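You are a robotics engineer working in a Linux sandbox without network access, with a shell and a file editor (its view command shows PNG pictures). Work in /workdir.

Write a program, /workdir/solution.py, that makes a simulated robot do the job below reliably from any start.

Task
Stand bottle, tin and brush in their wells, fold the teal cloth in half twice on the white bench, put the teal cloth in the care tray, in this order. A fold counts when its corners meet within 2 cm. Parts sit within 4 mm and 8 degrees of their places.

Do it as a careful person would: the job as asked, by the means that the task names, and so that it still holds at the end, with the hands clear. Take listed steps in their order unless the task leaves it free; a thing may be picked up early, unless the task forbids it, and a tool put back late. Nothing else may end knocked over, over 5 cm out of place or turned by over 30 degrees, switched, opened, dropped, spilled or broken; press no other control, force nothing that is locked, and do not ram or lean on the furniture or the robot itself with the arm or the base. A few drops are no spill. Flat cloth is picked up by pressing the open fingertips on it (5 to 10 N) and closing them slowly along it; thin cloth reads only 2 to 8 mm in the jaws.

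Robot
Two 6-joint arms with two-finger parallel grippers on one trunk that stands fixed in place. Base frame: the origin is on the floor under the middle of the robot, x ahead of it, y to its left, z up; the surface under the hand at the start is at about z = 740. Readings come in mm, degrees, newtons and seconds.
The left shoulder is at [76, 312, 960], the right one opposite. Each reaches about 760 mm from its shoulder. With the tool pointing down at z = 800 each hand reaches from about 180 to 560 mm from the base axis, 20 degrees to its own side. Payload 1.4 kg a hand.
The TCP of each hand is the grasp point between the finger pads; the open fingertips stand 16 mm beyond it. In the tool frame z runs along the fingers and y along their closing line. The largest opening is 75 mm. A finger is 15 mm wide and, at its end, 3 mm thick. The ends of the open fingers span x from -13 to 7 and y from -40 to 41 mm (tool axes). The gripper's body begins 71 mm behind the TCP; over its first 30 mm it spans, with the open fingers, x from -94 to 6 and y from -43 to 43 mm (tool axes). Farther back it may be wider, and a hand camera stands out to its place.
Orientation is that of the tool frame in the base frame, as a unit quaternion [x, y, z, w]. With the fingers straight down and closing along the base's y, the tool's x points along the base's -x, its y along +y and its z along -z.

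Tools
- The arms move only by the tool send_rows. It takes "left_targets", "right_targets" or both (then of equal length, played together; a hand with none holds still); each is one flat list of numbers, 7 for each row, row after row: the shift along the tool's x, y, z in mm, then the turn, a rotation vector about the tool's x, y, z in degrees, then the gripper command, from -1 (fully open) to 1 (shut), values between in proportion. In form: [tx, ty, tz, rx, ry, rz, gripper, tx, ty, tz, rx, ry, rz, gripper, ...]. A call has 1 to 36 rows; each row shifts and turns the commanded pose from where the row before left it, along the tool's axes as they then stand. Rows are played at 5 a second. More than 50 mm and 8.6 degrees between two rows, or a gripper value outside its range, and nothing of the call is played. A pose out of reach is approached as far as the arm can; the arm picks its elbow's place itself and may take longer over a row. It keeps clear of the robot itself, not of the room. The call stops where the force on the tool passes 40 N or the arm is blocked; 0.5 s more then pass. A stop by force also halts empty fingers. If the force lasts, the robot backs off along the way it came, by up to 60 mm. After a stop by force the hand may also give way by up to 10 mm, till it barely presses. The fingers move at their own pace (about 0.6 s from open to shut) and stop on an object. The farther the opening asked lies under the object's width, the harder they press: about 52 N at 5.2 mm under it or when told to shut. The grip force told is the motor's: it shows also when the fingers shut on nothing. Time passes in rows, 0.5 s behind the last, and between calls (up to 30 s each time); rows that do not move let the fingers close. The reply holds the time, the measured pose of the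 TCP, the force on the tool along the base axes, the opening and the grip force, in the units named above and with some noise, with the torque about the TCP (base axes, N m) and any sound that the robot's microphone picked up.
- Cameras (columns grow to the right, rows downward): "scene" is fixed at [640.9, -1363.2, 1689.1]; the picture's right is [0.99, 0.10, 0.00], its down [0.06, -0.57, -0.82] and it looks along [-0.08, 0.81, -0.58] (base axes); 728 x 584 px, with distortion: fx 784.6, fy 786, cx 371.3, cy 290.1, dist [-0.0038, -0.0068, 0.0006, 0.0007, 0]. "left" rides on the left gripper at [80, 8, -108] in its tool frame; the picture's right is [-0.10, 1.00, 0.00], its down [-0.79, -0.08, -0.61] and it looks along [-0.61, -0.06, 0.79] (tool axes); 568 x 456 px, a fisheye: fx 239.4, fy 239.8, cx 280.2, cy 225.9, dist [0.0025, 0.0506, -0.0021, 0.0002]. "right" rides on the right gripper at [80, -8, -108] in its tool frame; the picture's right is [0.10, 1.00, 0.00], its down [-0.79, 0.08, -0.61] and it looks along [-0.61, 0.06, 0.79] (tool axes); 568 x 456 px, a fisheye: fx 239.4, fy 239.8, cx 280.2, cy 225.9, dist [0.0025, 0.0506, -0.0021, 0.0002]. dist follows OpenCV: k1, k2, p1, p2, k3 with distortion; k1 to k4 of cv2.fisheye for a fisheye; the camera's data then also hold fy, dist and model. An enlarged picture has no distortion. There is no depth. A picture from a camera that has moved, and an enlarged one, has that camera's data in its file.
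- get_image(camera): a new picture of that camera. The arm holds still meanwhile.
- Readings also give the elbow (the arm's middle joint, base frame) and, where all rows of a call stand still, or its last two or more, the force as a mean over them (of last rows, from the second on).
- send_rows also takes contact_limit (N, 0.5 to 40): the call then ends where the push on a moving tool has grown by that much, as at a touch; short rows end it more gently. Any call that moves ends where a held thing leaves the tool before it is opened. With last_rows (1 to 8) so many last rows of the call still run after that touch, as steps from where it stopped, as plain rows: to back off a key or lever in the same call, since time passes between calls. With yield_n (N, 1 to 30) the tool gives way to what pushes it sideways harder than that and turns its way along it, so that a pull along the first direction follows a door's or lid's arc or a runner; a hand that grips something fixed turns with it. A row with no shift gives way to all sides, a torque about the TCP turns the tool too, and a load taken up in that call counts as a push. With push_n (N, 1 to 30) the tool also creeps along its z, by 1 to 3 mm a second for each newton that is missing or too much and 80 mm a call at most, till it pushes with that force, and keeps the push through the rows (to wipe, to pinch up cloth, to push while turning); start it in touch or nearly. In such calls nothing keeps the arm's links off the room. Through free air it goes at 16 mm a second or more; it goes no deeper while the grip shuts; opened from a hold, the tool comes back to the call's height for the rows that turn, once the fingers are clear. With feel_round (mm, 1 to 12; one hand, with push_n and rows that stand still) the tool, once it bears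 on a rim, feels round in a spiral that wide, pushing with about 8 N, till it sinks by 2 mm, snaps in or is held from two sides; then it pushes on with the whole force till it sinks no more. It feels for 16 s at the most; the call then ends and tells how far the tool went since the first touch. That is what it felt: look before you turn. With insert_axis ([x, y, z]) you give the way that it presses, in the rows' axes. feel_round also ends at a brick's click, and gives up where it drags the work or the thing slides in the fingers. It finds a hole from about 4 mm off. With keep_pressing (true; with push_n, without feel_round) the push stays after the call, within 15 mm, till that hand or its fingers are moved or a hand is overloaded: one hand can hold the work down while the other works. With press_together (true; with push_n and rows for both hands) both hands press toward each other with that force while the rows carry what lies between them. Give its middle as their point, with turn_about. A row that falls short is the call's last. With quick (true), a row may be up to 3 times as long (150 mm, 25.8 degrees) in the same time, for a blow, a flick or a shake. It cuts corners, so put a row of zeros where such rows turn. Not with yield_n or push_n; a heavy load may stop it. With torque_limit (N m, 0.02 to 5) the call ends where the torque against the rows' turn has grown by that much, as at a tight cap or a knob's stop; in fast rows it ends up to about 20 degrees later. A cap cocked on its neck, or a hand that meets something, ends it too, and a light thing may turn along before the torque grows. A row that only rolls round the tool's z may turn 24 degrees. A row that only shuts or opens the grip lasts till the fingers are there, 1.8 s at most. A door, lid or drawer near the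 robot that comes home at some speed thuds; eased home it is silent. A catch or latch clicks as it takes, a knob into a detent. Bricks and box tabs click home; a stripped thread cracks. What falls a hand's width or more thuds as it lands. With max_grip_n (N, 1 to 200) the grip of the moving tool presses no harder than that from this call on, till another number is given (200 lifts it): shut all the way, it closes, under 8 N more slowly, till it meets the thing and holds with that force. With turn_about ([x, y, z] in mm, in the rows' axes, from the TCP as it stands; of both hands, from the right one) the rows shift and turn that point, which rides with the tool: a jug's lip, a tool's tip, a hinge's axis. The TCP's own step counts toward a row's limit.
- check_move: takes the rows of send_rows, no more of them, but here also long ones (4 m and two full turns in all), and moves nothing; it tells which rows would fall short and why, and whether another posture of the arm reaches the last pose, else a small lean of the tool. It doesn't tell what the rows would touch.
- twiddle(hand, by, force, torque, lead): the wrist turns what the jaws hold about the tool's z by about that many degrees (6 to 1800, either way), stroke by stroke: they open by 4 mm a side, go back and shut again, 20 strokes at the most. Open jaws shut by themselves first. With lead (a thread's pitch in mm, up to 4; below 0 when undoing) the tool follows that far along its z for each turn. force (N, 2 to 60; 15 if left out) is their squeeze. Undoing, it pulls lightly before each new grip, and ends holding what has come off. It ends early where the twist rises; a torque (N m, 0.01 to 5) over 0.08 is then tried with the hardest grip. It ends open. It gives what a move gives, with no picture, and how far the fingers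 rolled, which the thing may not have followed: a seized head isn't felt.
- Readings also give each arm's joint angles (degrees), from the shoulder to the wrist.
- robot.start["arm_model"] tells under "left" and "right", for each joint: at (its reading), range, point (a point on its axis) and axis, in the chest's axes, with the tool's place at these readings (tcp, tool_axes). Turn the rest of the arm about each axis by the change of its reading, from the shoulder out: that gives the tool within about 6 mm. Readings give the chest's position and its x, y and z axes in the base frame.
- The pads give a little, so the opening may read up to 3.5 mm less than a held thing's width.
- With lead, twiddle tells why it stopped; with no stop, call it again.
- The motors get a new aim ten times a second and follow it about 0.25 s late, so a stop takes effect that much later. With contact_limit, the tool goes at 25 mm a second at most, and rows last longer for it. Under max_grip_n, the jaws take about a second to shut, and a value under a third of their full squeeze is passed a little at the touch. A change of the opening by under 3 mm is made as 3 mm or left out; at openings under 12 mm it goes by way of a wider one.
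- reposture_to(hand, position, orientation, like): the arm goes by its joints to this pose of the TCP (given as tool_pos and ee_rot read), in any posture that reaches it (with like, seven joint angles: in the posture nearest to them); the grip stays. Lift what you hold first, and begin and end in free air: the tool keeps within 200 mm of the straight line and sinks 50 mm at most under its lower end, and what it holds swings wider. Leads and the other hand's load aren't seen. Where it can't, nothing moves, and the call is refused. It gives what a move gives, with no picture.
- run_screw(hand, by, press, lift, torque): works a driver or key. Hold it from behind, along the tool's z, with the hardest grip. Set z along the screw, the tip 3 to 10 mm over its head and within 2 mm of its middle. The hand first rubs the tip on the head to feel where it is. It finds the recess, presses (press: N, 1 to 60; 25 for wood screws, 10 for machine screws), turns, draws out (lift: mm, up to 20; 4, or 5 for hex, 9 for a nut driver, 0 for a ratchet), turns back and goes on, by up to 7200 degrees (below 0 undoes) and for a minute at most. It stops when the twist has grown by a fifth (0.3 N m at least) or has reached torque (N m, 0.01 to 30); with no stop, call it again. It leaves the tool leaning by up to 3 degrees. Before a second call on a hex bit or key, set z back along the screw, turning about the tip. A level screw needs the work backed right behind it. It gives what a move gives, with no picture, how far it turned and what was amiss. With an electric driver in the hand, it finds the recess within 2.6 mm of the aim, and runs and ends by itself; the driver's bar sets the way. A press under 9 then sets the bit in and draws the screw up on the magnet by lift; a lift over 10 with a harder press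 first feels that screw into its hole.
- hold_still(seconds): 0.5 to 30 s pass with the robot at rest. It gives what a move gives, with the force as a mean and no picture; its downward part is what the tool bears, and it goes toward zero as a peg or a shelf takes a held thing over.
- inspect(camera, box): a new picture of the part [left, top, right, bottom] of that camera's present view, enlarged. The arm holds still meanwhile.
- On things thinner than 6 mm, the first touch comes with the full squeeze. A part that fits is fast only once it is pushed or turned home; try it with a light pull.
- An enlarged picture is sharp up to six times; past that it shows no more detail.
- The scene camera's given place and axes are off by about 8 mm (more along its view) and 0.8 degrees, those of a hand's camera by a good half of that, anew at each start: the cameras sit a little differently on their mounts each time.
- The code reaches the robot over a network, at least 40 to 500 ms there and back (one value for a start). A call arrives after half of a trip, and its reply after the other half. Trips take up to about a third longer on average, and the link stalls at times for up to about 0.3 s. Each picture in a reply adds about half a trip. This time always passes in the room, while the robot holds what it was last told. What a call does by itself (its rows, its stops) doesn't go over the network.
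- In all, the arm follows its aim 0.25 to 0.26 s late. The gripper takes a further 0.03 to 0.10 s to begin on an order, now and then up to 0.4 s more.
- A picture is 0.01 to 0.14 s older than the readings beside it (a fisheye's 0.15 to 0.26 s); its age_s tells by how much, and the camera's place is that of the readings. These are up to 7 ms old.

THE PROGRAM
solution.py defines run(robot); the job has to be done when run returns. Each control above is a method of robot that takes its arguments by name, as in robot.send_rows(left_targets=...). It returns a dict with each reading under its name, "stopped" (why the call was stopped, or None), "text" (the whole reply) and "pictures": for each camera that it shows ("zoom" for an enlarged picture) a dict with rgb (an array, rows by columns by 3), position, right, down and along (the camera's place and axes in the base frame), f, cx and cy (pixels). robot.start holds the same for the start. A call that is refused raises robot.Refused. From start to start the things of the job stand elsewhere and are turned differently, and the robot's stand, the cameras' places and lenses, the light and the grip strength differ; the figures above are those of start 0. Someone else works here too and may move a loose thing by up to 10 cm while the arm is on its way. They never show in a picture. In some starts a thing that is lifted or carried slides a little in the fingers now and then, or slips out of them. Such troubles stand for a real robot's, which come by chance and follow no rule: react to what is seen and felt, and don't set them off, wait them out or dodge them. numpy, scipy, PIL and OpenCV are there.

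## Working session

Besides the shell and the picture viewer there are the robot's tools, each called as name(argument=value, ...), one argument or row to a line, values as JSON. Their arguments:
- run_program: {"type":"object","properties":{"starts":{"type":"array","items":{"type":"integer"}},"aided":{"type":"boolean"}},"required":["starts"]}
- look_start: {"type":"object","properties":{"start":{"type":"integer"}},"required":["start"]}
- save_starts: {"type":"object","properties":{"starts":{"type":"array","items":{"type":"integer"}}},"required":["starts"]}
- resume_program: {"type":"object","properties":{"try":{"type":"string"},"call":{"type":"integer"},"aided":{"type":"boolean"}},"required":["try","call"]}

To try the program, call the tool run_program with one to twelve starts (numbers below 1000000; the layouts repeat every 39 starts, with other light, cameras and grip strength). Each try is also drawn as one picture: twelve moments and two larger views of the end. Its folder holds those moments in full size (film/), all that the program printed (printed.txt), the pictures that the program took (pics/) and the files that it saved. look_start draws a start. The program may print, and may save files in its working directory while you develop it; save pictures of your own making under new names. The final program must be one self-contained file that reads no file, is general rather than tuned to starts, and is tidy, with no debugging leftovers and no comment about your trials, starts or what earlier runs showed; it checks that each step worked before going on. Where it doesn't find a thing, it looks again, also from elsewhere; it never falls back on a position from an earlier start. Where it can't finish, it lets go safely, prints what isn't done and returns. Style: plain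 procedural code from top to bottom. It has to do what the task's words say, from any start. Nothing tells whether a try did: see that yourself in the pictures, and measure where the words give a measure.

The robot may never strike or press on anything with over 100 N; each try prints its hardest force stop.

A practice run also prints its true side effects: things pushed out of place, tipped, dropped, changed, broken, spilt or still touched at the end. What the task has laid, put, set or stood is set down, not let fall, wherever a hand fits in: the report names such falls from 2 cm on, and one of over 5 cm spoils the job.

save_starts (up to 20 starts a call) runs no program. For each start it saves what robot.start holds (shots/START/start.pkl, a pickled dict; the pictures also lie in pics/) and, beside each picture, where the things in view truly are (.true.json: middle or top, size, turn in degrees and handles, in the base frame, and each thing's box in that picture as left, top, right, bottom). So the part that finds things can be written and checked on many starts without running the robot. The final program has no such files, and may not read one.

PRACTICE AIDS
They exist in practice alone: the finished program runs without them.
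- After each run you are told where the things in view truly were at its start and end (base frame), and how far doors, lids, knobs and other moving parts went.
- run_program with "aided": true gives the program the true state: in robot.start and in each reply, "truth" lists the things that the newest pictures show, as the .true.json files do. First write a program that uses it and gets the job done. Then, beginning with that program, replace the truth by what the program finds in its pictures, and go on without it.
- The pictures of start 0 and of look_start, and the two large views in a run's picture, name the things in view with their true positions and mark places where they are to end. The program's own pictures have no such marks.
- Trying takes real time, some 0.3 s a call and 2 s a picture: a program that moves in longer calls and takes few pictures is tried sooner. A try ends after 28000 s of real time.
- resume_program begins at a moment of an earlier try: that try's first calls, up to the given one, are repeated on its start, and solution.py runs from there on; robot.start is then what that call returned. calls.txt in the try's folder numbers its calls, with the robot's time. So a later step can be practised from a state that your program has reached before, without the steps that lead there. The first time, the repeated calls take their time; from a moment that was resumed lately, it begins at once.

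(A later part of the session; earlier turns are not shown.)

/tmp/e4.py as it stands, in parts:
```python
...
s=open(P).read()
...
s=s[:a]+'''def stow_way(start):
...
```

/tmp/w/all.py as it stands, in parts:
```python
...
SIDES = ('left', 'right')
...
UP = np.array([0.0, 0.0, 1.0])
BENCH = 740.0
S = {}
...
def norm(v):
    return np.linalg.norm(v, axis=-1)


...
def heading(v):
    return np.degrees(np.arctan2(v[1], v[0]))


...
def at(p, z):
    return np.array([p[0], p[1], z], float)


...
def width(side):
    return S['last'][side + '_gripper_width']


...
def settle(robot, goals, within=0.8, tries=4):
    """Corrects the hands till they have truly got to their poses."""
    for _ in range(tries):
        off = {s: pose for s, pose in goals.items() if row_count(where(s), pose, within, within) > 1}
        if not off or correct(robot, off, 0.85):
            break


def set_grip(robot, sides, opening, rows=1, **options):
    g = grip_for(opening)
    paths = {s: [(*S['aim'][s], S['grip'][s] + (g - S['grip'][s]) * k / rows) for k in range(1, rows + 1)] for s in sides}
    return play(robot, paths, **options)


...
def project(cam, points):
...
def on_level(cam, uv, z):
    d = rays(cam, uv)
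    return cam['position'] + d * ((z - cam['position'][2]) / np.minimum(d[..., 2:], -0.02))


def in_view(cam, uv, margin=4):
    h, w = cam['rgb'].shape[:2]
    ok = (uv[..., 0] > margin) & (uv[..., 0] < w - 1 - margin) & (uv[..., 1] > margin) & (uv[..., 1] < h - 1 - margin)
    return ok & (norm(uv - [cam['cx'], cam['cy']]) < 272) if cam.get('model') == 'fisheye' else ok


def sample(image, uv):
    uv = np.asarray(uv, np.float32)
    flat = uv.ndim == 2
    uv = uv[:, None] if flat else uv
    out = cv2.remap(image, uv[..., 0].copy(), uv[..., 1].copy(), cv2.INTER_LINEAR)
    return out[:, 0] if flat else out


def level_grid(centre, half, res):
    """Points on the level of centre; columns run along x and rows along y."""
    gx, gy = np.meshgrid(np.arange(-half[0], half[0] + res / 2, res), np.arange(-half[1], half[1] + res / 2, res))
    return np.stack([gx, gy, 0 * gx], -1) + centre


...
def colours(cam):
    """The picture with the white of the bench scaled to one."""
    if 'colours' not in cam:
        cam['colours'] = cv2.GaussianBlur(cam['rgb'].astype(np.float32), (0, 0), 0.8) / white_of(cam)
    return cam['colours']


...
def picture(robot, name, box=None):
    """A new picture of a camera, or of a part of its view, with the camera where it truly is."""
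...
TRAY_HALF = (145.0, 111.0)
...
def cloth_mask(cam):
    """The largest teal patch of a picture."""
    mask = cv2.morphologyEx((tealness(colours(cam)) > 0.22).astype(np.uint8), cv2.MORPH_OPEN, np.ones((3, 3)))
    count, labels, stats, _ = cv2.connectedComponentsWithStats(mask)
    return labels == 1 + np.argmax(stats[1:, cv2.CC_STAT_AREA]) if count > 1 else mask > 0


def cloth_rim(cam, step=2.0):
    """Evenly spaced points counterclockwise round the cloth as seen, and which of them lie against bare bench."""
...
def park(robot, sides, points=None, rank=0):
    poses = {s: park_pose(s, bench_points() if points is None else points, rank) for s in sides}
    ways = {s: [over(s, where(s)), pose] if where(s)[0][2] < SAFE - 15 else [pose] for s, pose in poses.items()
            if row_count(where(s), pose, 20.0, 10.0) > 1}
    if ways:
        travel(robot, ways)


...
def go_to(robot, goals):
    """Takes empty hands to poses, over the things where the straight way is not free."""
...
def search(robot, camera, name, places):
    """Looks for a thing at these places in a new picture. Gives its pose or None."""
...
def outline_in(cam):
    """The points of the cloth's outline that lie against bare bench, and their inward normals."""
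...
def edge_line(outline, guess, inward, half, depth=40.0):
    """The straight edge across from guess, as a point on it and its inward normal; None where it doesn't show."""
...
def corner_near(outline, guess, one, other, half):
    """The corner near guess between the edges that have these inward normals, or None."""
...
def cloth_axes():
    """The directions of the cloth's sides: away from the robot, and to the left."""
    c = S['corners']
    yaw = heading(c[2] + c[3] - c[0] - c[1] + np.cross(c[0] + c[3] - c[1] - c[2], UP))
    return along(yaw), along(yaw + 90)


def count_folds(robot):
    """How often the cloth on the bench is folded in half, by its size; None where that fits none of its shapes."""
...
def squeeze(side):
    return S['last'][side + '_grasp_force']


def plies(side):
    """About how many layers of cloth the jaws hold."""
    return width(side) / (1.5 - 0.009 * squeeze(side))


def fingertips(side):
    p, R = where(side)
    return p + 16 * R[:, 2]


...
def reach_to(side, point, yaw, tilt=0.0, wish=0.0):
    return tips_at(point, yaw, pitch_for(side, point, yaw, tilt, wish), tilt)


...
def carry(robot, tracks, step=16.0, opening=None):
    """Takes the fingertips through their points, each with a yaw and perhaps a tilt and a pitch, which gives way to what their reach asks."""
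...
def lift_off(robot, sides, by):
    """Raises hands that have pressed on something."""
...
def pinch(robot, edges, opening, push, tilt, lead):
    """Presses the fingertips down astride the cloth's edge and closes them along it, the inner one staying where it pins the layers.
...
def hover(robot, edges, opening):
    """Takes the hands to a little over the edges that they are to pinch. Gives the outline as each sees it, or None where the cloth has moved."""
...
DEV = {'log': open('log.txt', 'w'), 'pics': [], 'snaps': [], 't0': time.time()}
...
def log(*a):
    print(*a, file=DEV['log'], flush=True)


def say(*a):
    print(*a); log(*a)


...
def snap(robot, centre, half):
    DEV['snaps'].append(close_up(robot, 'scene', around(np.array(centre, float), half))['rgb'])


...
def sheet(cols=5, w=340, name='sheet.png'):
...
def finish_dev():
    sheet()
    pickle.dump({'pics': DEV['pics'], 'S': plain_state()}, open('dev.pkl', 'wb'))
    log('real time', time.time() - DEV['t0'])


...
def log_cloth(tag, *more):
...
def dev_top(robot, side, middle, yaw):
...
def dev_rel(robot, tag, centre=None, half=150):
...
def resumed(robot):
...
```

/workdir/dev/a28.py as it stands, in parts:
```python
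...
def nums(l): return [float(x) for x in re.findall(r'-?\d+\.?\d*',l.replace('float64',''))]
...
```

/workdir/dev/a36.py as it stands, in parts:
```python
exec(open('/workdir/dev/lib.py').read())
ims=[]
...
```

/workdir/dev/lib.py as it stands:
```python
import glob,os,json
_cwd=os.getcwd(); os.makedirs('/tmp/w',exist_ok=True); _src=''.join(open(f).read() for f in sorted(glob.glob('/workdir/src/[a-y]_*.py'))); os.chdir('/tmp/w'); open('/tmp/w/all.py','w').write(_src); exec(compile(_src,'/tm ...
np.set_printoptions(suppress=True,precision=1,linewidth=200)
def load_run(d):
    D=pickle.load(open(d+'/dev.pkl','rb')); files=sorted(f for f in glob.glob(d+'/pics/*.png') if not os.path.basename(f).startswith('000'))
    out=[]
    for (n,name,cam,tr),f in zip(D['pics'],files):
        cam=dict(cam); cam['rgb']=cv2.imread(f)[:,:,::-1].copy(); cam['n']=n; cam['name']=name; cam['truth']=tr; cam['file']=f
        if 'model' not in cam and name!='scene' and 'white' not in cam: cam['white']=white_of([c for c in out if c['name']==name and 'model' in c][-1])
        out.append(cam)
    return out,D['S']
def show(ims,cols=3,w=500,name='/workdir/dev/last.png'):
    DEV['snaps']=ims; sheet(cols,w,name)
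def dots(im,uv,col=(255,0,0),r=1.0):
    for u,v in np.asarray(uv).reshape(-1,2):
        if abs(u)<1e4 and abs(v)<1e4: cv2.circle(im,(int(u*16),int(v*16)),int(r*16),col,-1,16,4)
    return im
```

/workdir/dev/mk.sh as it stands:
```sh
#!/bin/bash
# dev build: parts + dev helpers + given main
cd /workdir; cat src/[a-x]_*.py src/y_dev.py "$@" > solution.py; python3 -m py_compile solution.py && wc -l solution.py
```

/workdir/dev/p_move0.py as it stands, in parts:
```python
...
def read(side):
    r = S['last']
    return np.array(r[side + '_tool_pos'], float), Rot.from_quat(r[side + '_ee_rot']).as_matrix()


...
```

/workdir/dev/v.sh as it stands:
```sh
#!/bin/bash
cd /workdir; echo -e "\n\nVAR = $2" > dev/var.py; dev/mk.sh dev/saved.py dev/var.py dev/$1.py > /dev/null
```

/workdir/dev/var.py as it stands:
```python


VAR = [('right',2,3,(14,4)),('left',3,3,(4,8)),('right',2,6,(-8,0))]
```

View /workdir/dev/last.png

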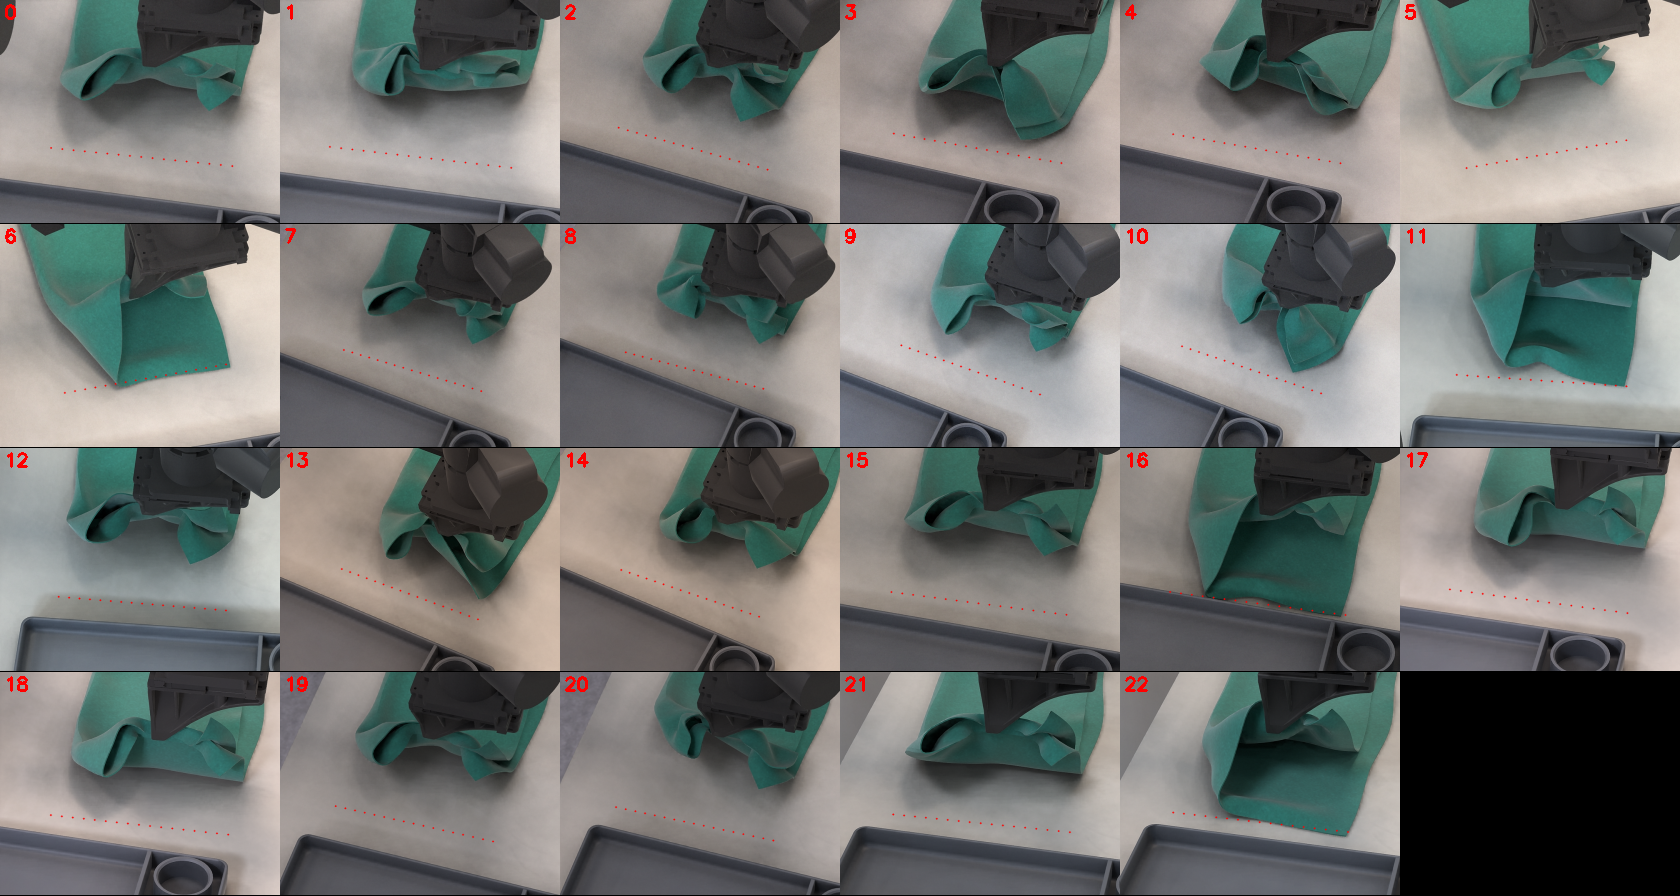

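```bash
cd /workdir; cat > dev/a37.py <<'E'
import glob,re,sys,ast,numpy as np
np.set_printoptions(suppress=True,precision=1,linewidth=200)
f=lambda s,k:np.array(re.search(' '+k+r'\[([^\]]*)\]',s).group(1).split(),float)
def true(l): return np.array(ast.literal_eval(l.split('TRUE')[1].split('top')[0].strip()),float)
for d in sorted(sum([glob.glob(f'/workdir/runs/{r}_start*') for r in sys.argv[1:]],[])):
    L=open(d+'/log.txt').read().replace('np.float64','').split('\n')
    i=next((k for k,l in enumerate(L) if l.startswith('dragged2')),None)
    if i is None or 'TRUE' not in L[i+1]: continue
    j=next(k for k in range(i,len(L)) if L[k].startswith('measured'))
    e=true(L[j+1]); nums=np.array(re.findall(r'-?\d+\.?\d*',L[i][9:]),float)
    pin=[k for k in range(i) if L[k].startswith('PINCH')][-1]
    r=next(k for k in range(i,len(L)) if L[k].startswith('release'))
    print(d.split('/')[-1].replace('start',''),L[pin][6:],'corner-end',nums[:2]-nums[-3:-1],'line',round(nums[4]-nums[-2]),'c1',e[1]-e[3],'c2',e[2]-e[3],L[j+1].split('top')[1][:4])
E
python3 dev/a37.py 035 038 | sed 's/  */ /g'; sed -n '/^PINCH \[(np.float64(4.5)\|^PINCH \[(4.5/,/^measured/p' runs/038_start7/log.txt | cut -c1-130 | sed 's/  */ /g' | head -24
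```

```text
035_1 [(6.2, 24.3, 4.8)] [(29.5)] corner-end [29.7 27.4] line 10 c1 [14. 1. 1.] c2 [15. -3. 7.] 771
035_16 [(4.7, 57.3, 4.8)] [(27.4)] corner-end [24.9 25.8] line 14 c1 [-1. 6. 3.] c2 [ 1. -1. 14.] 781
035_18 [(6.1, 28.6, 4.9)] [(28.2)] corner-end [25.5 24.1] line 8 c1 [6. 5. 2.] c2 [ 9. -3. 15.] 775
035_26 [(4.7, 57.9, 4.8)] [(28.9)] corner-end [14.5 24.1] line 15 c1 [ 2. 3. 12.] c2 [-3. 6. 12.] 769
035_29 [(6.0, 27.3, 4.8)] [(29.8)] corner-end [19.7 31.5] line 17 c1 [ 1. 12. 0.] c2 [ 2. 4. 14.] 779
035_36 [(5.8, 35.5, 4.9)] [(28.8)] corner-end [25. 28.7] line 13 c1 [-1. 9. 5.] c2 [ 2. -1. 18.] 779
035_38 [(6.3, 26.7, 5.0)] [(28.8)] corner-end [19.7 35.6] line 19 c1 [ 5. 10. 0.] c2 [11. -2. 15.] 771
035_5 [(6.4, 26.5, 5.1)] [(27.1)] corner-end [16.2 25.3] line 8 c1 [7. 6. 3.] c2 [ 8. -2. 13.] 775
035_6 [(6.0, 29.2, 4.8)] [(29.1)] corner-end [11.1 23.2] line 8 c1 [5. 1. 3.] c2 [ 4. -4. 7.] 776
035_7 [(4.5, 59.7, 4.7)] [(26.6)] corner-end [18. 31.5] line 17 c1 [10. 8. 3.] c2 [12. -2. 7.] 773
038_1 [(5.5, 33.2, 4.6)] [(32.4)] corner-end [23.4 27.3] line 11 c1 [10. 10. 2.] c2 [10. 3. 5.] 773
038_11 [(6.1, 25.5, 4.8)] [(32.3)] corner-end [23. 23.3] line 9 c1 [-5. 14. 0.] c2 [-2. 8. 10.] 778
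038_14 [(4.8, 51.7, 4.6)] [(31.9)] corner-end [24.1 25.4] line 7 c1 [4. 8. 1.] c2 [ 6. 2. 15.] 774
038_15 [(4.3, 58.6, 4.4)] [(31.3)] corner-end [29.6 29.6] line 20 c1 [ 1. 16. 1.] c2 [ 5. 5. 12.] 779
038_19 [(4.5, 59.7, 4.7)] [(30.5)] corner-end [10.7 18. ] line 4 c1 [2. 6. 0.] c2 [ 5. -1. 13.] 782
038_24 [(5.0, 50.3, 4.8)] [(33.1)] corner-end [11.6 10.9] line -3 c1 [ 3. 12. 0.] c2 [ 6. 0. 16.] 777
038_26 [(4.7, 57.3, 4.8)] [(26.5)] corner-end [16.8 22.6] line 16 c1 [-25. 1. 10.] c2 [-8. -1. 15.] 782
038_38 [(4.6, 54.9, 4.6)] [(29.5)] corner-end [16.6 24.5] line 7 c1 [2. 8. 0.] c2 [ 5. 1. 13.] 778
038_7 [(4.5, 59.8, 4.7)] [(28.5)] corner-end [17.8 34.2] line 19 c1 [ 8. 12. 0.] c2 [ 4. 10. 11.] 774
PINCH [(4.5, 59.8, 4.7)] [np.float64(28.5)]
 #306 t373.9 l n3 p[403.3 -30.4 759.6] d[ -0.5 1.2 -21.6] dR[0.1 0.1 0. ] F[ 1.3 -3.7 3.8] w4.5 g59.5 
 #307 t375.0 l n2 p[401.2 -23. 760.8] d[ -2.5 8.7 -33.3] dR[2.2 0.5 0.2] F[-2.3 0.8 1.1] w4.5 g59.9 
 #308 t376.0 l n2 p[399.8 -20. 766.3] d[-1.4 3.1 -7. ] dR[0.9 0.3 0. ] F[ 6.9 -6.4 -2.2] w4.5 g58.8 
 #309 t376.9 l n1 p[397. -17.5 777. ] d[-1.3 2.4 -4.7] dR[ 0.5 0.8 -0. ] F[-0.4 0.4 -0.9] w4.5 g59.9 
 #310 t379.0 l n7 p[393.7 -32. 824.1] d[ 1.9 4.5 -2.7] dR[1.7 0.3 0.3] F[ 4.2 -5.4 -0.2] w4.5 g60.0 
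 #311 picture left zoom
 #312 t380.9 l n5 p[392.9 36.3 834.5] d[ 2.8 3.9 -2.3] dR[1.4 0.4 0.4] F[ 6.7 -4.1 -0.6] w4.5 g59.7 
 #313 picture left 
dragged2 [486.6 259.5 741.5] (array([386.3, 244.4, 741.5]), array([ 0., -1., -0.])) [468.8 225.3 740. ]
 TRUE [[475, 248, 756], [448, 30, 844], [452, 6, 803], [472, 251, 741]] top 844.0 open 0.39 d03 16 d12 48 d01 236 d23 253 d02 24
 #314 t384.7 l n14 p[402.1 213.3 774.4] d[3.4 1.8 7.6] dR[ 0.8 -0.4 -0.1] F[ 0.3 -0.6 0.8] w4.5 g60.1 
 #315 t385.6 l n1 p[399.4 214.1 768.7] d[3.7 4.3 8.2] dR[ 1.4 -0.6 0.1] F[-3.3 1.2 3.1] w4.5 g60.0 
 #316 t386.5 l n1 p[398.3 212.8 766.5] d[3.2 5.3 7.2] dR[ 1.6 -0.4 0.2] F[ 2.1 -0.5 0.1] w4.5 g60.1 
release [398.2 212.9 750.5] 4.5
 #317 picture scene zoom
 #318 t387.8 l n1 p[398.4 212.3 766.5] d[3.3 4.9 7.2] dR[ 1.2 -0.3 0.2] F[-0.2 -1. 0.2] w24.3 g0.1 
 #319 t392.1 l n18 p[397.7 257.4 818. ] d[1.2 2.1 1.7] dR[0.6 0.3 0.1] F[ 0.1 0.4 -0.9] w24.3 g0.1 
 #320 t393.4 l n1 p[398.5 257.2 818.9] d[2. 1.9 2.7] dR[0.6 0.1 0.1] F[ 1.4 -0.4 -1.1] w75.0 g0.1 
 #321 t395.3 l n6 p[391.7 190.2 868.1] d[1.9 3.3 1.9] dR[0.8 0. 0.2] F[-1.3 0.2 -1.1] w75.0 g0.0 
 #322 t396.2 l n1 p[392. 190.1 868. ] d[2.2 3.2 1.9] dR[ 0.8 -0.1 0.2] F[ 0.1 0. -0.7] w75.0 g0.0 
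 #323 picture left 
 #324 t398.8 l n8 p[ 320.8 300.2 1003.6] d[ 1.2 -0.2 3.5] dR[0.8 0.1 0.3] F[ 5.4 -1.5 2.3] w75.0 g0.1 
 #324 t398.8 r n8 p[ 254.4 -301.7 1001.2] d[ 4.4 -1.7 1.2] dR[0.6 0.3 0.2] F[1.6 0.3 0.8] w23.7 g0.1 
```

```bash
cd /workdir; cat > dev/f2.py <<'E'


def second_fold_x(robot, opening, tilt, lead, roll, short, h0, wide, over_by=0.0, across=80.0):
    side = 'left'
    ahead, left = cloth_axes()
    yaw, c = heading(ahead), S['corners']
    point = c[2] - across * ahead
    outlines = hover(robot, {side: (point, left, yaw)}, opening)
    line = outlines and edge_line(outlines[side], point, left, 20.0)
    pinch(robot, {side: (line[0], left, yaw)}, opening, 10, tilt, lead)
    say('plies', width(side), squeeze(side), round(plies(side), 1))
    lift_off(robot, [side], 25)
    drag = max(c[3][1] - max(185, S['tray'][1] + TRAY_HALF[1] + 390), 10)
    end = at(c[3] - across * ahead - drag * left, BENCH)
    carry(robot, {side: [(end - 290 * left + 45 * UP, yaw), (end - 260 * left + 70 * UP, yaw)]})
    carry(robot, {side: [(end - 191 * left + 80 * UP, yaw)]})
    cam = picture(robot, side)
    corner = corner_near(outline_in(cam), end + across * ahead, -ahead, -left, 30.0)
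    line = edge_line(outline_in(cam), end, -left, 70.0)
    log_cloth('dragged2', corner, line, end + across * ahead)
    if corner is not None and line is not None:
        corner = on_level(cam, project(cam, corner), BENCH + 9)
        left = -line[1]
        ahead = np.cross(left, UP)
        end, yaw = at(corner - across * ahead, BENCH), heading(ahead)
    settle(robot, carry(robot, {side: [(end + (a - short) * left + h * UP, yaw, -roll * k) for a, h, k in ((-85, 65, .5), (-29, 40, .9), (-4, h0 + 8, 1), (0, h0, 1))]}), 1.5, 2)
    log('release', fingertips(side), width(side))
    snap(robot, end - 86 * left, 130)
    p = end - short * left + h0 * UP
    if roll:
        p = p + (wide - 5) / 2 * (np.sin(np.radians(roll)) * UP - np.cos(np.radians(roll)) * left)
        carry(robot, {side: [(p, yaw, -roll)]}, 4.0, wide)
    else:
        set_grip(robot, [side], wide)
    snap(robot, end - 86 * left, 130)
    out = at(end + (8 + 0.3 * roll) * left, p[2] + 1)
    carry(robot, {side: [(out, yaw, -roll), (out + 50 * UP, yaw, -roll / 2)]}, 6.0)
    dev_top(robot, side, end - 60 * left, yaw)
    park(robot, SIDES)
    dev_rel(robot, 'F2', end - 86 * left, 130)
E
cat > dev/m25.py <<'E'


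def run(robot):
    try:
        n = resumed(robot)
        assert count_folds(robot) == 1
        DEV['snaps'] = []
        say(VAR)
        second_fold_x(robot, *VAR)
    finally:
        finish_dev()
E
sed -i 's#dev/var.py dev/\$1.py#dev/var.py dev/f2.py dev/$1.py#' dev/v.sh; dev/v.sh m25 "(46,2.5,-8,45,36,13,18)"
```

```text
(no output)
```

resume_program(
  try="038_start32",
  call=283,
  aided=true,
)

```text
start 32: the program ran to its end; ended at 368 s after 36 calls; force stops 0; side effects: none; picture: runs/042_start32/film.png
truly, at the start (base frame, mm): polish bottle middle [495.0, 374.0, 797.0], turned 24.0 degrees; wax tin middle [687.0, 378.0, 756.0], turned -178.0 degrees; upholstery brush middle [445.0, 485.0, 758.0], turned -170.0 degrees; teal cloth middle [541.0, 135.0, 741.0], its own corners [[365.0, 313.0, 741.0], [367.0, -31.0, 741.0], [708.0, -36.0, 741.0], [707.0, 308.0, 741.0]], 100% lying open; white bench top [645.0, 135.0, 740.0], turned -90.0 degrees; care tray top [461.0, -175.0, 744.0], turned -90.0 degrees; care tray middle [495.0, -175.0, 752.0], turned -90.0 degrees
truly, at the end (base frame, mm): polish bottle middle [604.0, -94.0, 801.0], turned -47.0 degrees; wax tin middle [606.0, -151.0, 760.0], turned 159.0 degrees; upholstery brush middle [605.0, -233.0, 762.0], turned 89.0 degrees; teal cloth middle [408.0, 222.0, 747.0], its own corners [[478.0, 326.0, 743.0], [468.0, 336.0, 745.0], [538.0, 148.0, 741.0], [470.0, 325.0, 741.0]], 35% lying open; white bench top [645.0, 135.0, 740.0], turned -90.0 degrees; care tray top [461.0, -175.0, 744.0], turned -90.0 degrees; care tray middle [495.0, -175.0, 752.0], turned -90.0 degrees
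(46, 2.5, -8, 45, 36, 13, 18)
plies 8.7 48.4 8.2
F2 c3 [470, 325, 741] [[8,1,2],[-2,11,4],[68,-177,0]] max 201
```

resume_program(
  try="038_start26",
  call=286,
  aided=true,
)

```text
start 26: the program ran to its end; ended at 381 s after 36 calls; force stops 0; side effects: none; picture: runs/043_start26/film.png
truly, at the start (base frame, mm): polish bottle middle [686.0, 290.0, 797.0], turned -56.0 degrees; wax tin middle [449.0, 472.0, 756.0], turned -9.0 degrees; upholstery brush middle [568.0, 287.0, 758.0], turned -114.0 degrees; teal cloth middle [582.0, 48.0, 741.0], its own corners [[391.0, 210.0, 741.0], [422.0, -132.0, 741.0], [763.0, -108.0, 741.0], [732.0, 234.0, 741.0]], 100% lying open; white bench top [695.0, 35.0, 740.0], turned -90.0 degrees; care tray top [511.0, -275.0, 744.0], turned -90.0 degrees; care tray middle [545.0, -275.0, 752.0], turned -90.0 degrees
truly, at the end (base frame, mm): polish bottle middle [653.0, -195.0, 801.0], turned -116.0 degrees; wax tin middle [654.0, -253.0, 760.0], turned -61.0 degrees; upholstery brush middle [654.0, -332.0, 762.0], turned -90.0 degrees; teal cloth middle [453.0, 161.0, 748.0], its own corners [[537.0, 239.0, 746.0], [506.0, 237.0, 756.0], [525.0, 234.0, 769.0], [535.0, 249.0, 741.0]], 26% lying open; white bench top [695.0, 35.0, 740.0], turned -90.0 degrees; care tray top [510.0, -276.0, 744.0], turned -90.0 degrees; care tray middle [544.0, -276.0, 752.0], turned -90.0 degrees
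(46, 2.5, -8, 45, 36, 13, 18)
plies 4.5 58.0 4.6
F2 c3 [535, 249, 741] [[2,-10,5],[-29,-12,15],[-10,-15,28]] max 35
```

```bash
cd /workdir; cat > dev/st.py <<'E'
import sys,cv2,numpy as np,glob
fs=sum([sorted(glob.glob(f'/workdir/runs/{a}*/sheet.png')) for a in sys.argv[1:]],[])
ims=[cv2.imread(f) for f in fs]
for im,f in zip(ims,fs): cv2.putText(im,f.split('/')[-2],(30,18),0,.6,(0,0,255),2)
cv2.imwrite('/workdir/dev/last.png',np.vstack(ims))
E
python3 dev/st.py 042 043
```

```text
(no output)
```

View /workdir/dev/last.png

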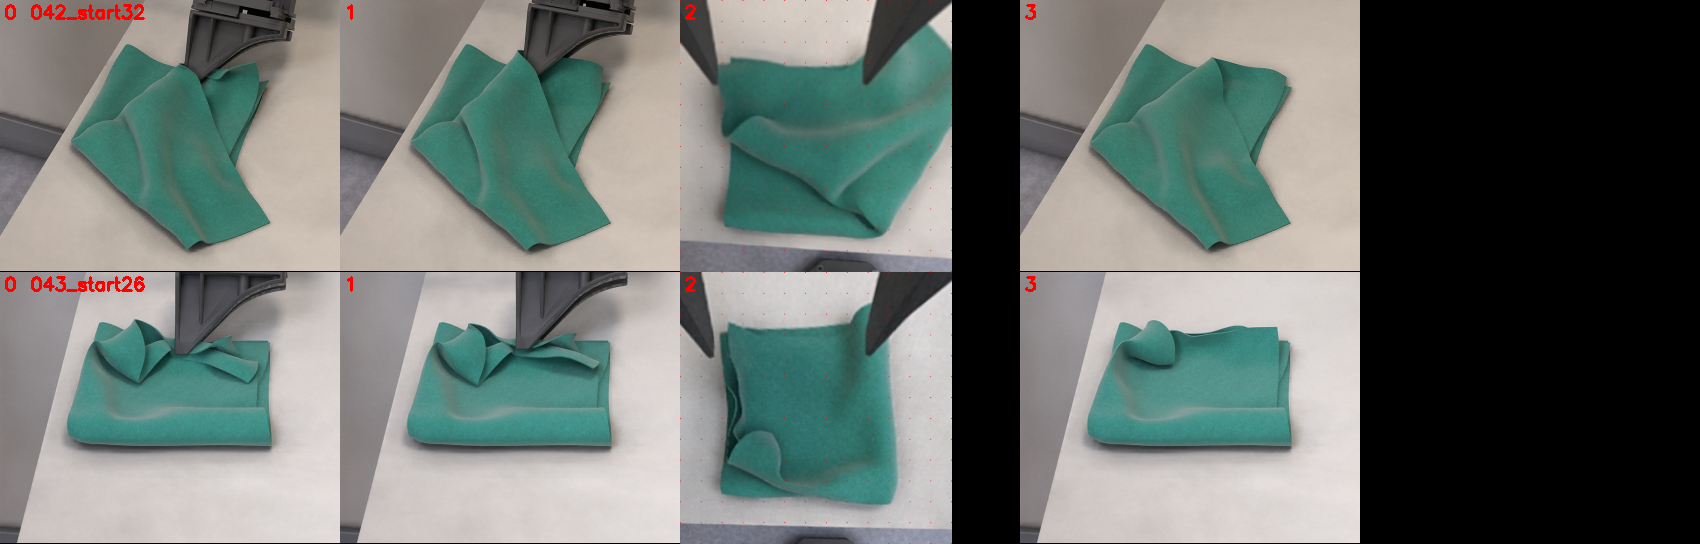

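```bash
cd /workdir; cat > dev/a38.py <<'E'
exec(open('/workdir/dev/lib.py').read())
ims=[]
for d in sorted(glob.glob('runs/035_start*')+glob.glob('runs/038_start*')):
    L=open(d+'/log.txt').read().split('\n')
    i=next((k for k,l in enumerate(L) if l.startswith('dragged2')),None)
    if i is None: continue
    j=next(k for k in range(i,len(L)) if L[k].startswith('measured'))
    n=int(L[j-1].split('#')[1].split()[0])
    P,S0=load_run(d)
    c=[c for c in P if c['n']==n][0]
    im=c['rgb'].copy(); cv2.putText(im,d[5:].replace('start',''),(70,40),0,1.2,(255,0,0),3); ims.append(im)
    pickle.dump(c,open('/tmp/w/f2_%s.pkl'%d[5:],'wb'))
show(ims,6,280)
E
python3 dev/a38.py
```

```text
(no output)
```

View /workdir/dev/last.png

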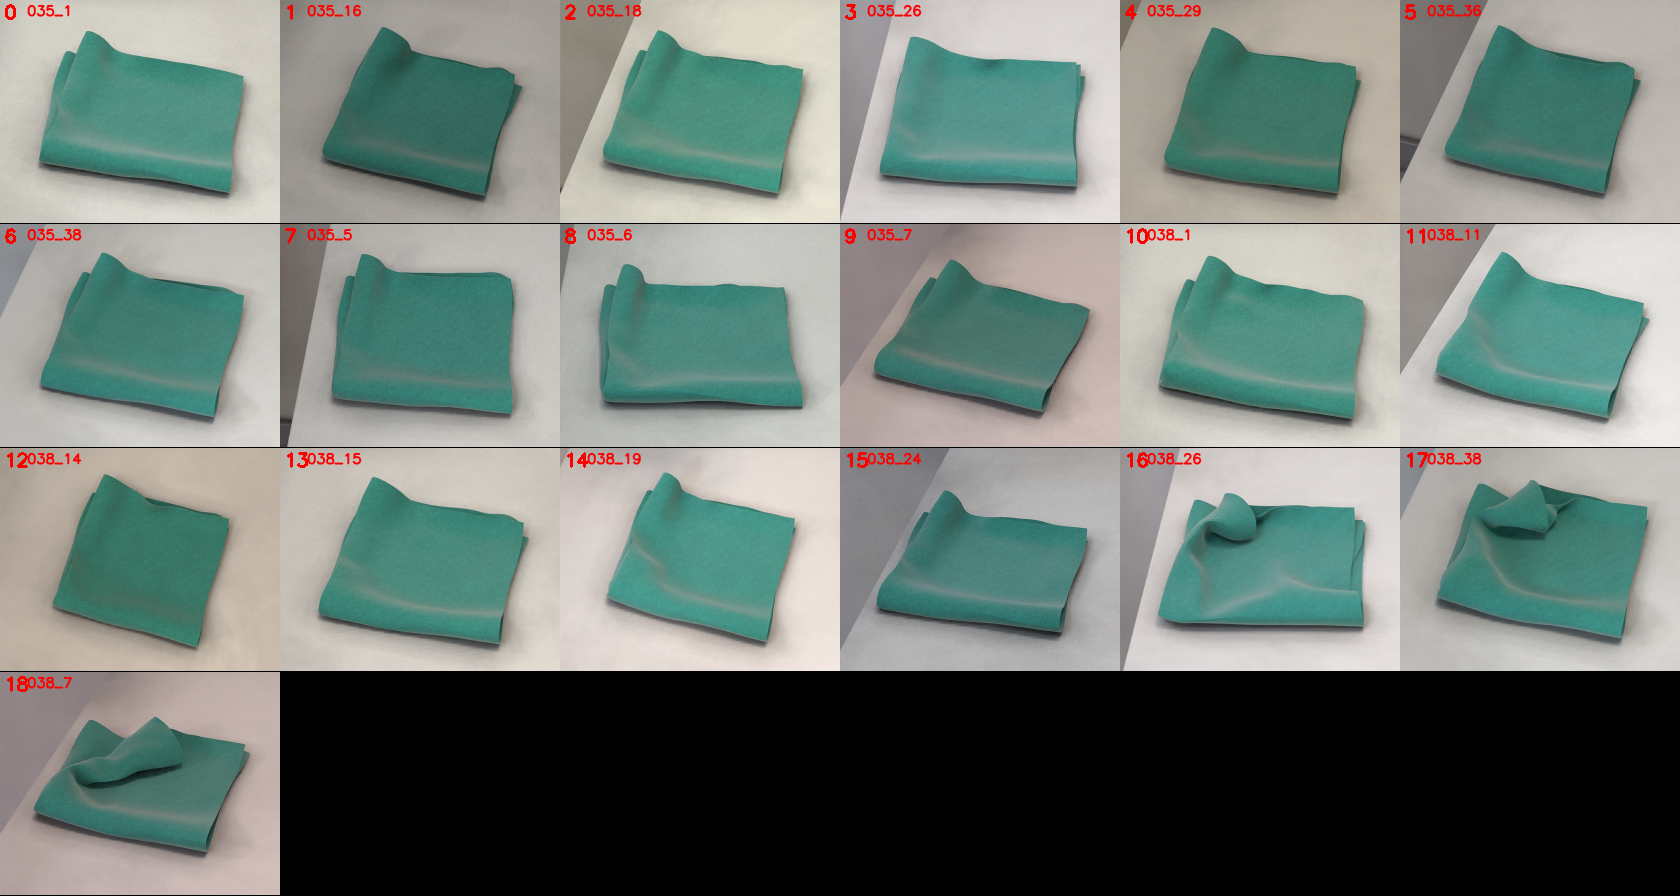

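```bash
cd /workdir; cat > dev/a39.py <<'E'
exec(open('/workdir/dev/lib.py').read())
def ruffle(cam):
    rim = cloth_rim(cam)[0]
    grid = level_grid(rim.mean(0), (130, 130), 1.0)
    uv = project(cam, grid)
    inside = cv2.erode(sample(cloth_mask(cam).astype(np.uint8), uv) * in_view(cam, uv).astype(np.uint8), np.ones((41, 41))) > 0
    light = np.log(cv2.GaussianBlur(sample(colours(cam)[..., 1], uv), (0, 0), 1.0) + 0.02)
    g = norm(np.stack(np.gradient(light), -1))
    return [int(np.sum(g[inside] > t)) for t in (0.02, 0.03, 0.05)], (np.clip(g * inside * 4000, 0, 255)).astype(np.uint8)
for f in sorted(glob.glob('/tmp/w/f2_*.pkl')):
    c=pickle.load(open(f,'rb')); print(f[10:-4], ruffle(c)[0], end='; ')
E
python3 dev/a39.py; echo; for n in 7 38; do grep -B3 -A0 "^measured" runs/038_start$n/log.txt | grep -B1 "picture scene $" | grep -v picture | cut -c1-20 | tr '\n' ' '; echo; done; tail -4 runs/043_start26/calls.txt
cat > dev/m26.py <<'E'


def run(robot):
    try:
        n = resumed(robot)
        park(robot, SIDES)
        say('folds', count_folds(robot), S['corners'][:, :2].astype(int).tolist())
        dev_rel(robot, 'before', S['corners'].mean(0), 130)
        DEV['snaps'] = DEV['snaps'][-1:]
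        side = 'left'
        ahead, left = cloth_axes()
        yaw, c = heading(ahead), S['corners']
        corner = at(c[0], BENCH)
        for way in VAR:
            pts = [corner + a * ahead - b * left + h * UP for a, b, h in way]
            set_grip(robot, [side], 14)
            go_to(robot, {side: reach_to(side, at(pts[0], BENCH + 70), yaw)})
            settle(robot, carry(robot, {side: [(pts[0], yaw)]}), 1.5, 2)
            carry(robot, {side: [(p, yaw) for p in pts[1:]]}, 7.0)
            snap(robot, c.mean(0), 130)
            carry(robot, {side: [(at(pts[-1], BENCH + 70), yaw)]})
            park(robot, SIDES)
            dev_rel(robot, 'after', c.mean(0), 130)
    finally:
        finish_dev()
E
dev/v.sh m26 "[[(95,120,17),(55,65,17),(25,20,27),(15,-5,33)]]"
```

```text
035_start1 [5, 0, 0]; 035_start16 [113, 0, 0]; 035_start18 [75, 0, 0]; 035_start26 [0, 0, 0]; 035_start29 [10, 0, 0]; 035_start36 [10, 0, 0]; 035_start38 [3, 0, 0]; 035_start5 [17, 0, 0]; 035_start6 [82, 1, 0]; 035_start7 [1, 0, 0]; 038_start1 [74, 1, 0]; 038_start11 [2, 0, 0]; 038_start14 [14, 0, 0]; 038_start15 [1, 0, 0]; 038_start19 [21, 0, 0]; 038_start24 [41, 0, 0]; 038_start26 [1020, 809, 551]; 038_start38 [1162, 855, 574]; 038_start7 [1635, 1330, 1096]; 
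  #247 t293.4 r n15  --   #262 t314.5 l n10  --   #293 t356.1 r n16  --   #324 t398.8 r n8 p --   #339 t417.1 r n4 p --   #354 t435.2 r n4 p --   #369 t453.1 r n4 p 
  #238 t296.6 r n15  --   #253 t318.7 l n8 p --   #285 t361.4 r n16  --   #318 t413.2 r n9 p 
319 378.1 s send_rows
320 378.2 s get_image
321 380.5 s send_rows
322 380.6 s inspect
```

resume_program(
  try="043_start26",
  call=321,
  aided=true,
)

```text
start 26: the program ran to its end; ended at 398 s after 16 calls; force stops 0; side effects: none; picture: runs/044_start26/film.png
truly, at the start (base frame, mm): polish bottle middle [686.0, 290.0, 797.0], turned -56.0 degrees; wax tin middle [449.0, 472.0, 756.0], turned -9.0 degrees; upholstery brush middle [568.0, 287.0, 758.0], turned -114.0 degrees; teal cloth middle [582.0, 48.0, 741.0], its own corners [[391.0, 210.0, 741.0], [422.0, -132.0, 741.0], [763.0, -108.0, 741.0], [732.0, 234.0, 741.0]], 100% lying open; white bench top [695.0, 35.0, 740.0], turned -90.0 degrees; care tray top [511.0, -275.0, 744.0], turned -90.0 degrees; care tray middle [545.0, -275.0, 752.0], turned -90.0 degrees
truly, at the end (base frame, mm): polish bottle middle [653.0, -195.0, 801.0], turned -116.0 degrees; wax tin middle [654.0, -253.0, 760.0], turned -61.0 degrees; upholstery brush middle [654.0, -332.0, 762.0], turned -90.0 degrees; teal cloth middle [452.0, 162.0, 748.0], its own corners [[537.0, 239.0, 746.0], [506.0, 238.0, 755.0], [526.0, 235.0, 768.0], [535.0, 249.0, 741.0]], 27% lying open; white bench top [695.0, 35.0, 740.0], turned -90.0 degrees; care tray top [510.0, -276.0, 744.0], turned -90.0 degrees; care tray middle [544.0, -276.0, 752.0], turned -90.0 degrees
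folds 2 [[348, 251], [340, 72], [526, 92], [509, 261]]
before c3 [535, 249, 741] [[2,-10,5],[-29,-12,15],[-10,-15,28]] max 35
after c3 [535, 249, 741] [[2,-10,5],[-29,-11,14],[-9,-14,27]] max 34
```

resume_program(
  try="038_start7",
  call=324,
  aided=true,
)

```text
start 7: the program ran to its end; ended at 418 s after 17 calls; force stops 0; side effects: none; picture: runs/045_start7/film.png
truly, at the start (base frame, mm): polish bottle middle [505.0, 324.0, 797.0], turned -9.0 degrees; wax tin middle [633.0, 413.0, 756.0], turned -57.0 degrees; upholstery brush middle [387.0, 293.0, 758.0], turned -1.0 degrees; teal cloth middle [507.0, 35.0, 741.0], its own corners [[310.0, 190.0, 741.0], [355.0, -151.0, 741.0], [694.0, -114.0, 741.0], [650.0, 227.0, 741.0]], 100% lying open; white bench top [645.0, 35.0, 740.0], turned -90.0 degrees; care tray top [461.0, -275.0, 744.0], turned -90.0 degrees; care tray middle [495.0, -275.0, 752.0], turned -90.0 degrees
truly, at the end (base frame, mm): polish bottle middle [606.0, -194.0, 801.0], turned -79.0 degrees; wax tin middle [606.0, -251.0, 760.0], turned -89.0 degrees; upholstery brush middle [606.0, -336.0, 762.0], turned 89.0 degrees; teal cloth middle [402.0, 174.0, 747.0], its own corners [[484.0, 247.0, 741.0], [484.0, 261.0, 741.0], [480.0, 260.0, 751.0], [476.0, 249.0, 741.0]], 28% lying open; white bench top [645.0, 35.0, 740.0], turned -90.0 degrees; care tray top [461.0, -275.0, 744.0], turned -90.0 degrees; care tray middle [495.0, -275.0, 752.0], turned -90.0 degrees
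folds 2 [[302, 267], [304, 91], [482, 98], [468, 274]]
before c3 [475, 249, 741] [[9,-2,0],[8,12,0],[4,10,11]] max 17
after c3 [476, 249, 741] [[8,-2,0],[8,12,0],[4,11,10]] max 17
```

resume_program(
  try="038_start38",
  call=318,
  aided=true,
)

```text
start 38: the program ran to its end; ended at 436 s after 18 calls; force stops 0; side effects: none; picture: runs/046_start38/film.png
truly, at the start (base frame, mm): polish bottle middle [377.0, 232.0, 797.0], turned -61.0 degrees; wax tin middle [712.0, 150.0, 756.0], turned 19.0 degrees; upholstery brush middle [538.0, 304.0, 758.0], turned -164.0 degrees; teal cloth middle [458.0, 11.0, 741.0], its own corners [[269.0, 175.0, 741.0], [297.0, -167.0, 741.0], [637.0, -147.0, 741.0], [610.0, 195.0, 741.0]], 100% lying open; white bench top [595.0, -15.0, 740.0], turned -90.0 degrees; care tray top [411.0, -325.0, 744.0], turned -90.0 degrees; care tray middle [445.0, -325.0, 752.0], turned -90.0 degrees
truly, at the end (base frame, mm): polish bottle middle [555.0, -244.0, 801.0], turned -122.0 degrees; wax tin middle [557.0, -302.0, 760.0], turned 17.0 degrees; upholstery brush middle [555.0, -385.0, 762.0], turned -89.0 degrees; teal cloth middle [394.0, 132.0, 746.0], its own corners [[474.0, 210.0, 742.0], [469.0, 222.0, 741.0], [472.0, 214.0, 753.0], [466.0, 213.0, 741.0]], 27% lying open; white bench top [595.0, -15.0, 740.0], turned -90.0 degrees; care tray top [411.0, -325.0, 744.0], turned -90.0 degrees; care tray middle [445.0, -325.0, 752.0], turned -90.0 degrees
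folds 2 [[310, 208], [319, 38], [490, 47], [476, 216]]
before c3 [466, 213, 741] [[8,-3,1],[2,8,0],[5,1,13]] max 15
after c3 [466, 213, 741] [[8,-3,1],[3,9,0],[6,1,12]] max 15
```

```bash
cd /workdir; python3 dev/st.py 044 045 046
```

```text
(no output)
```

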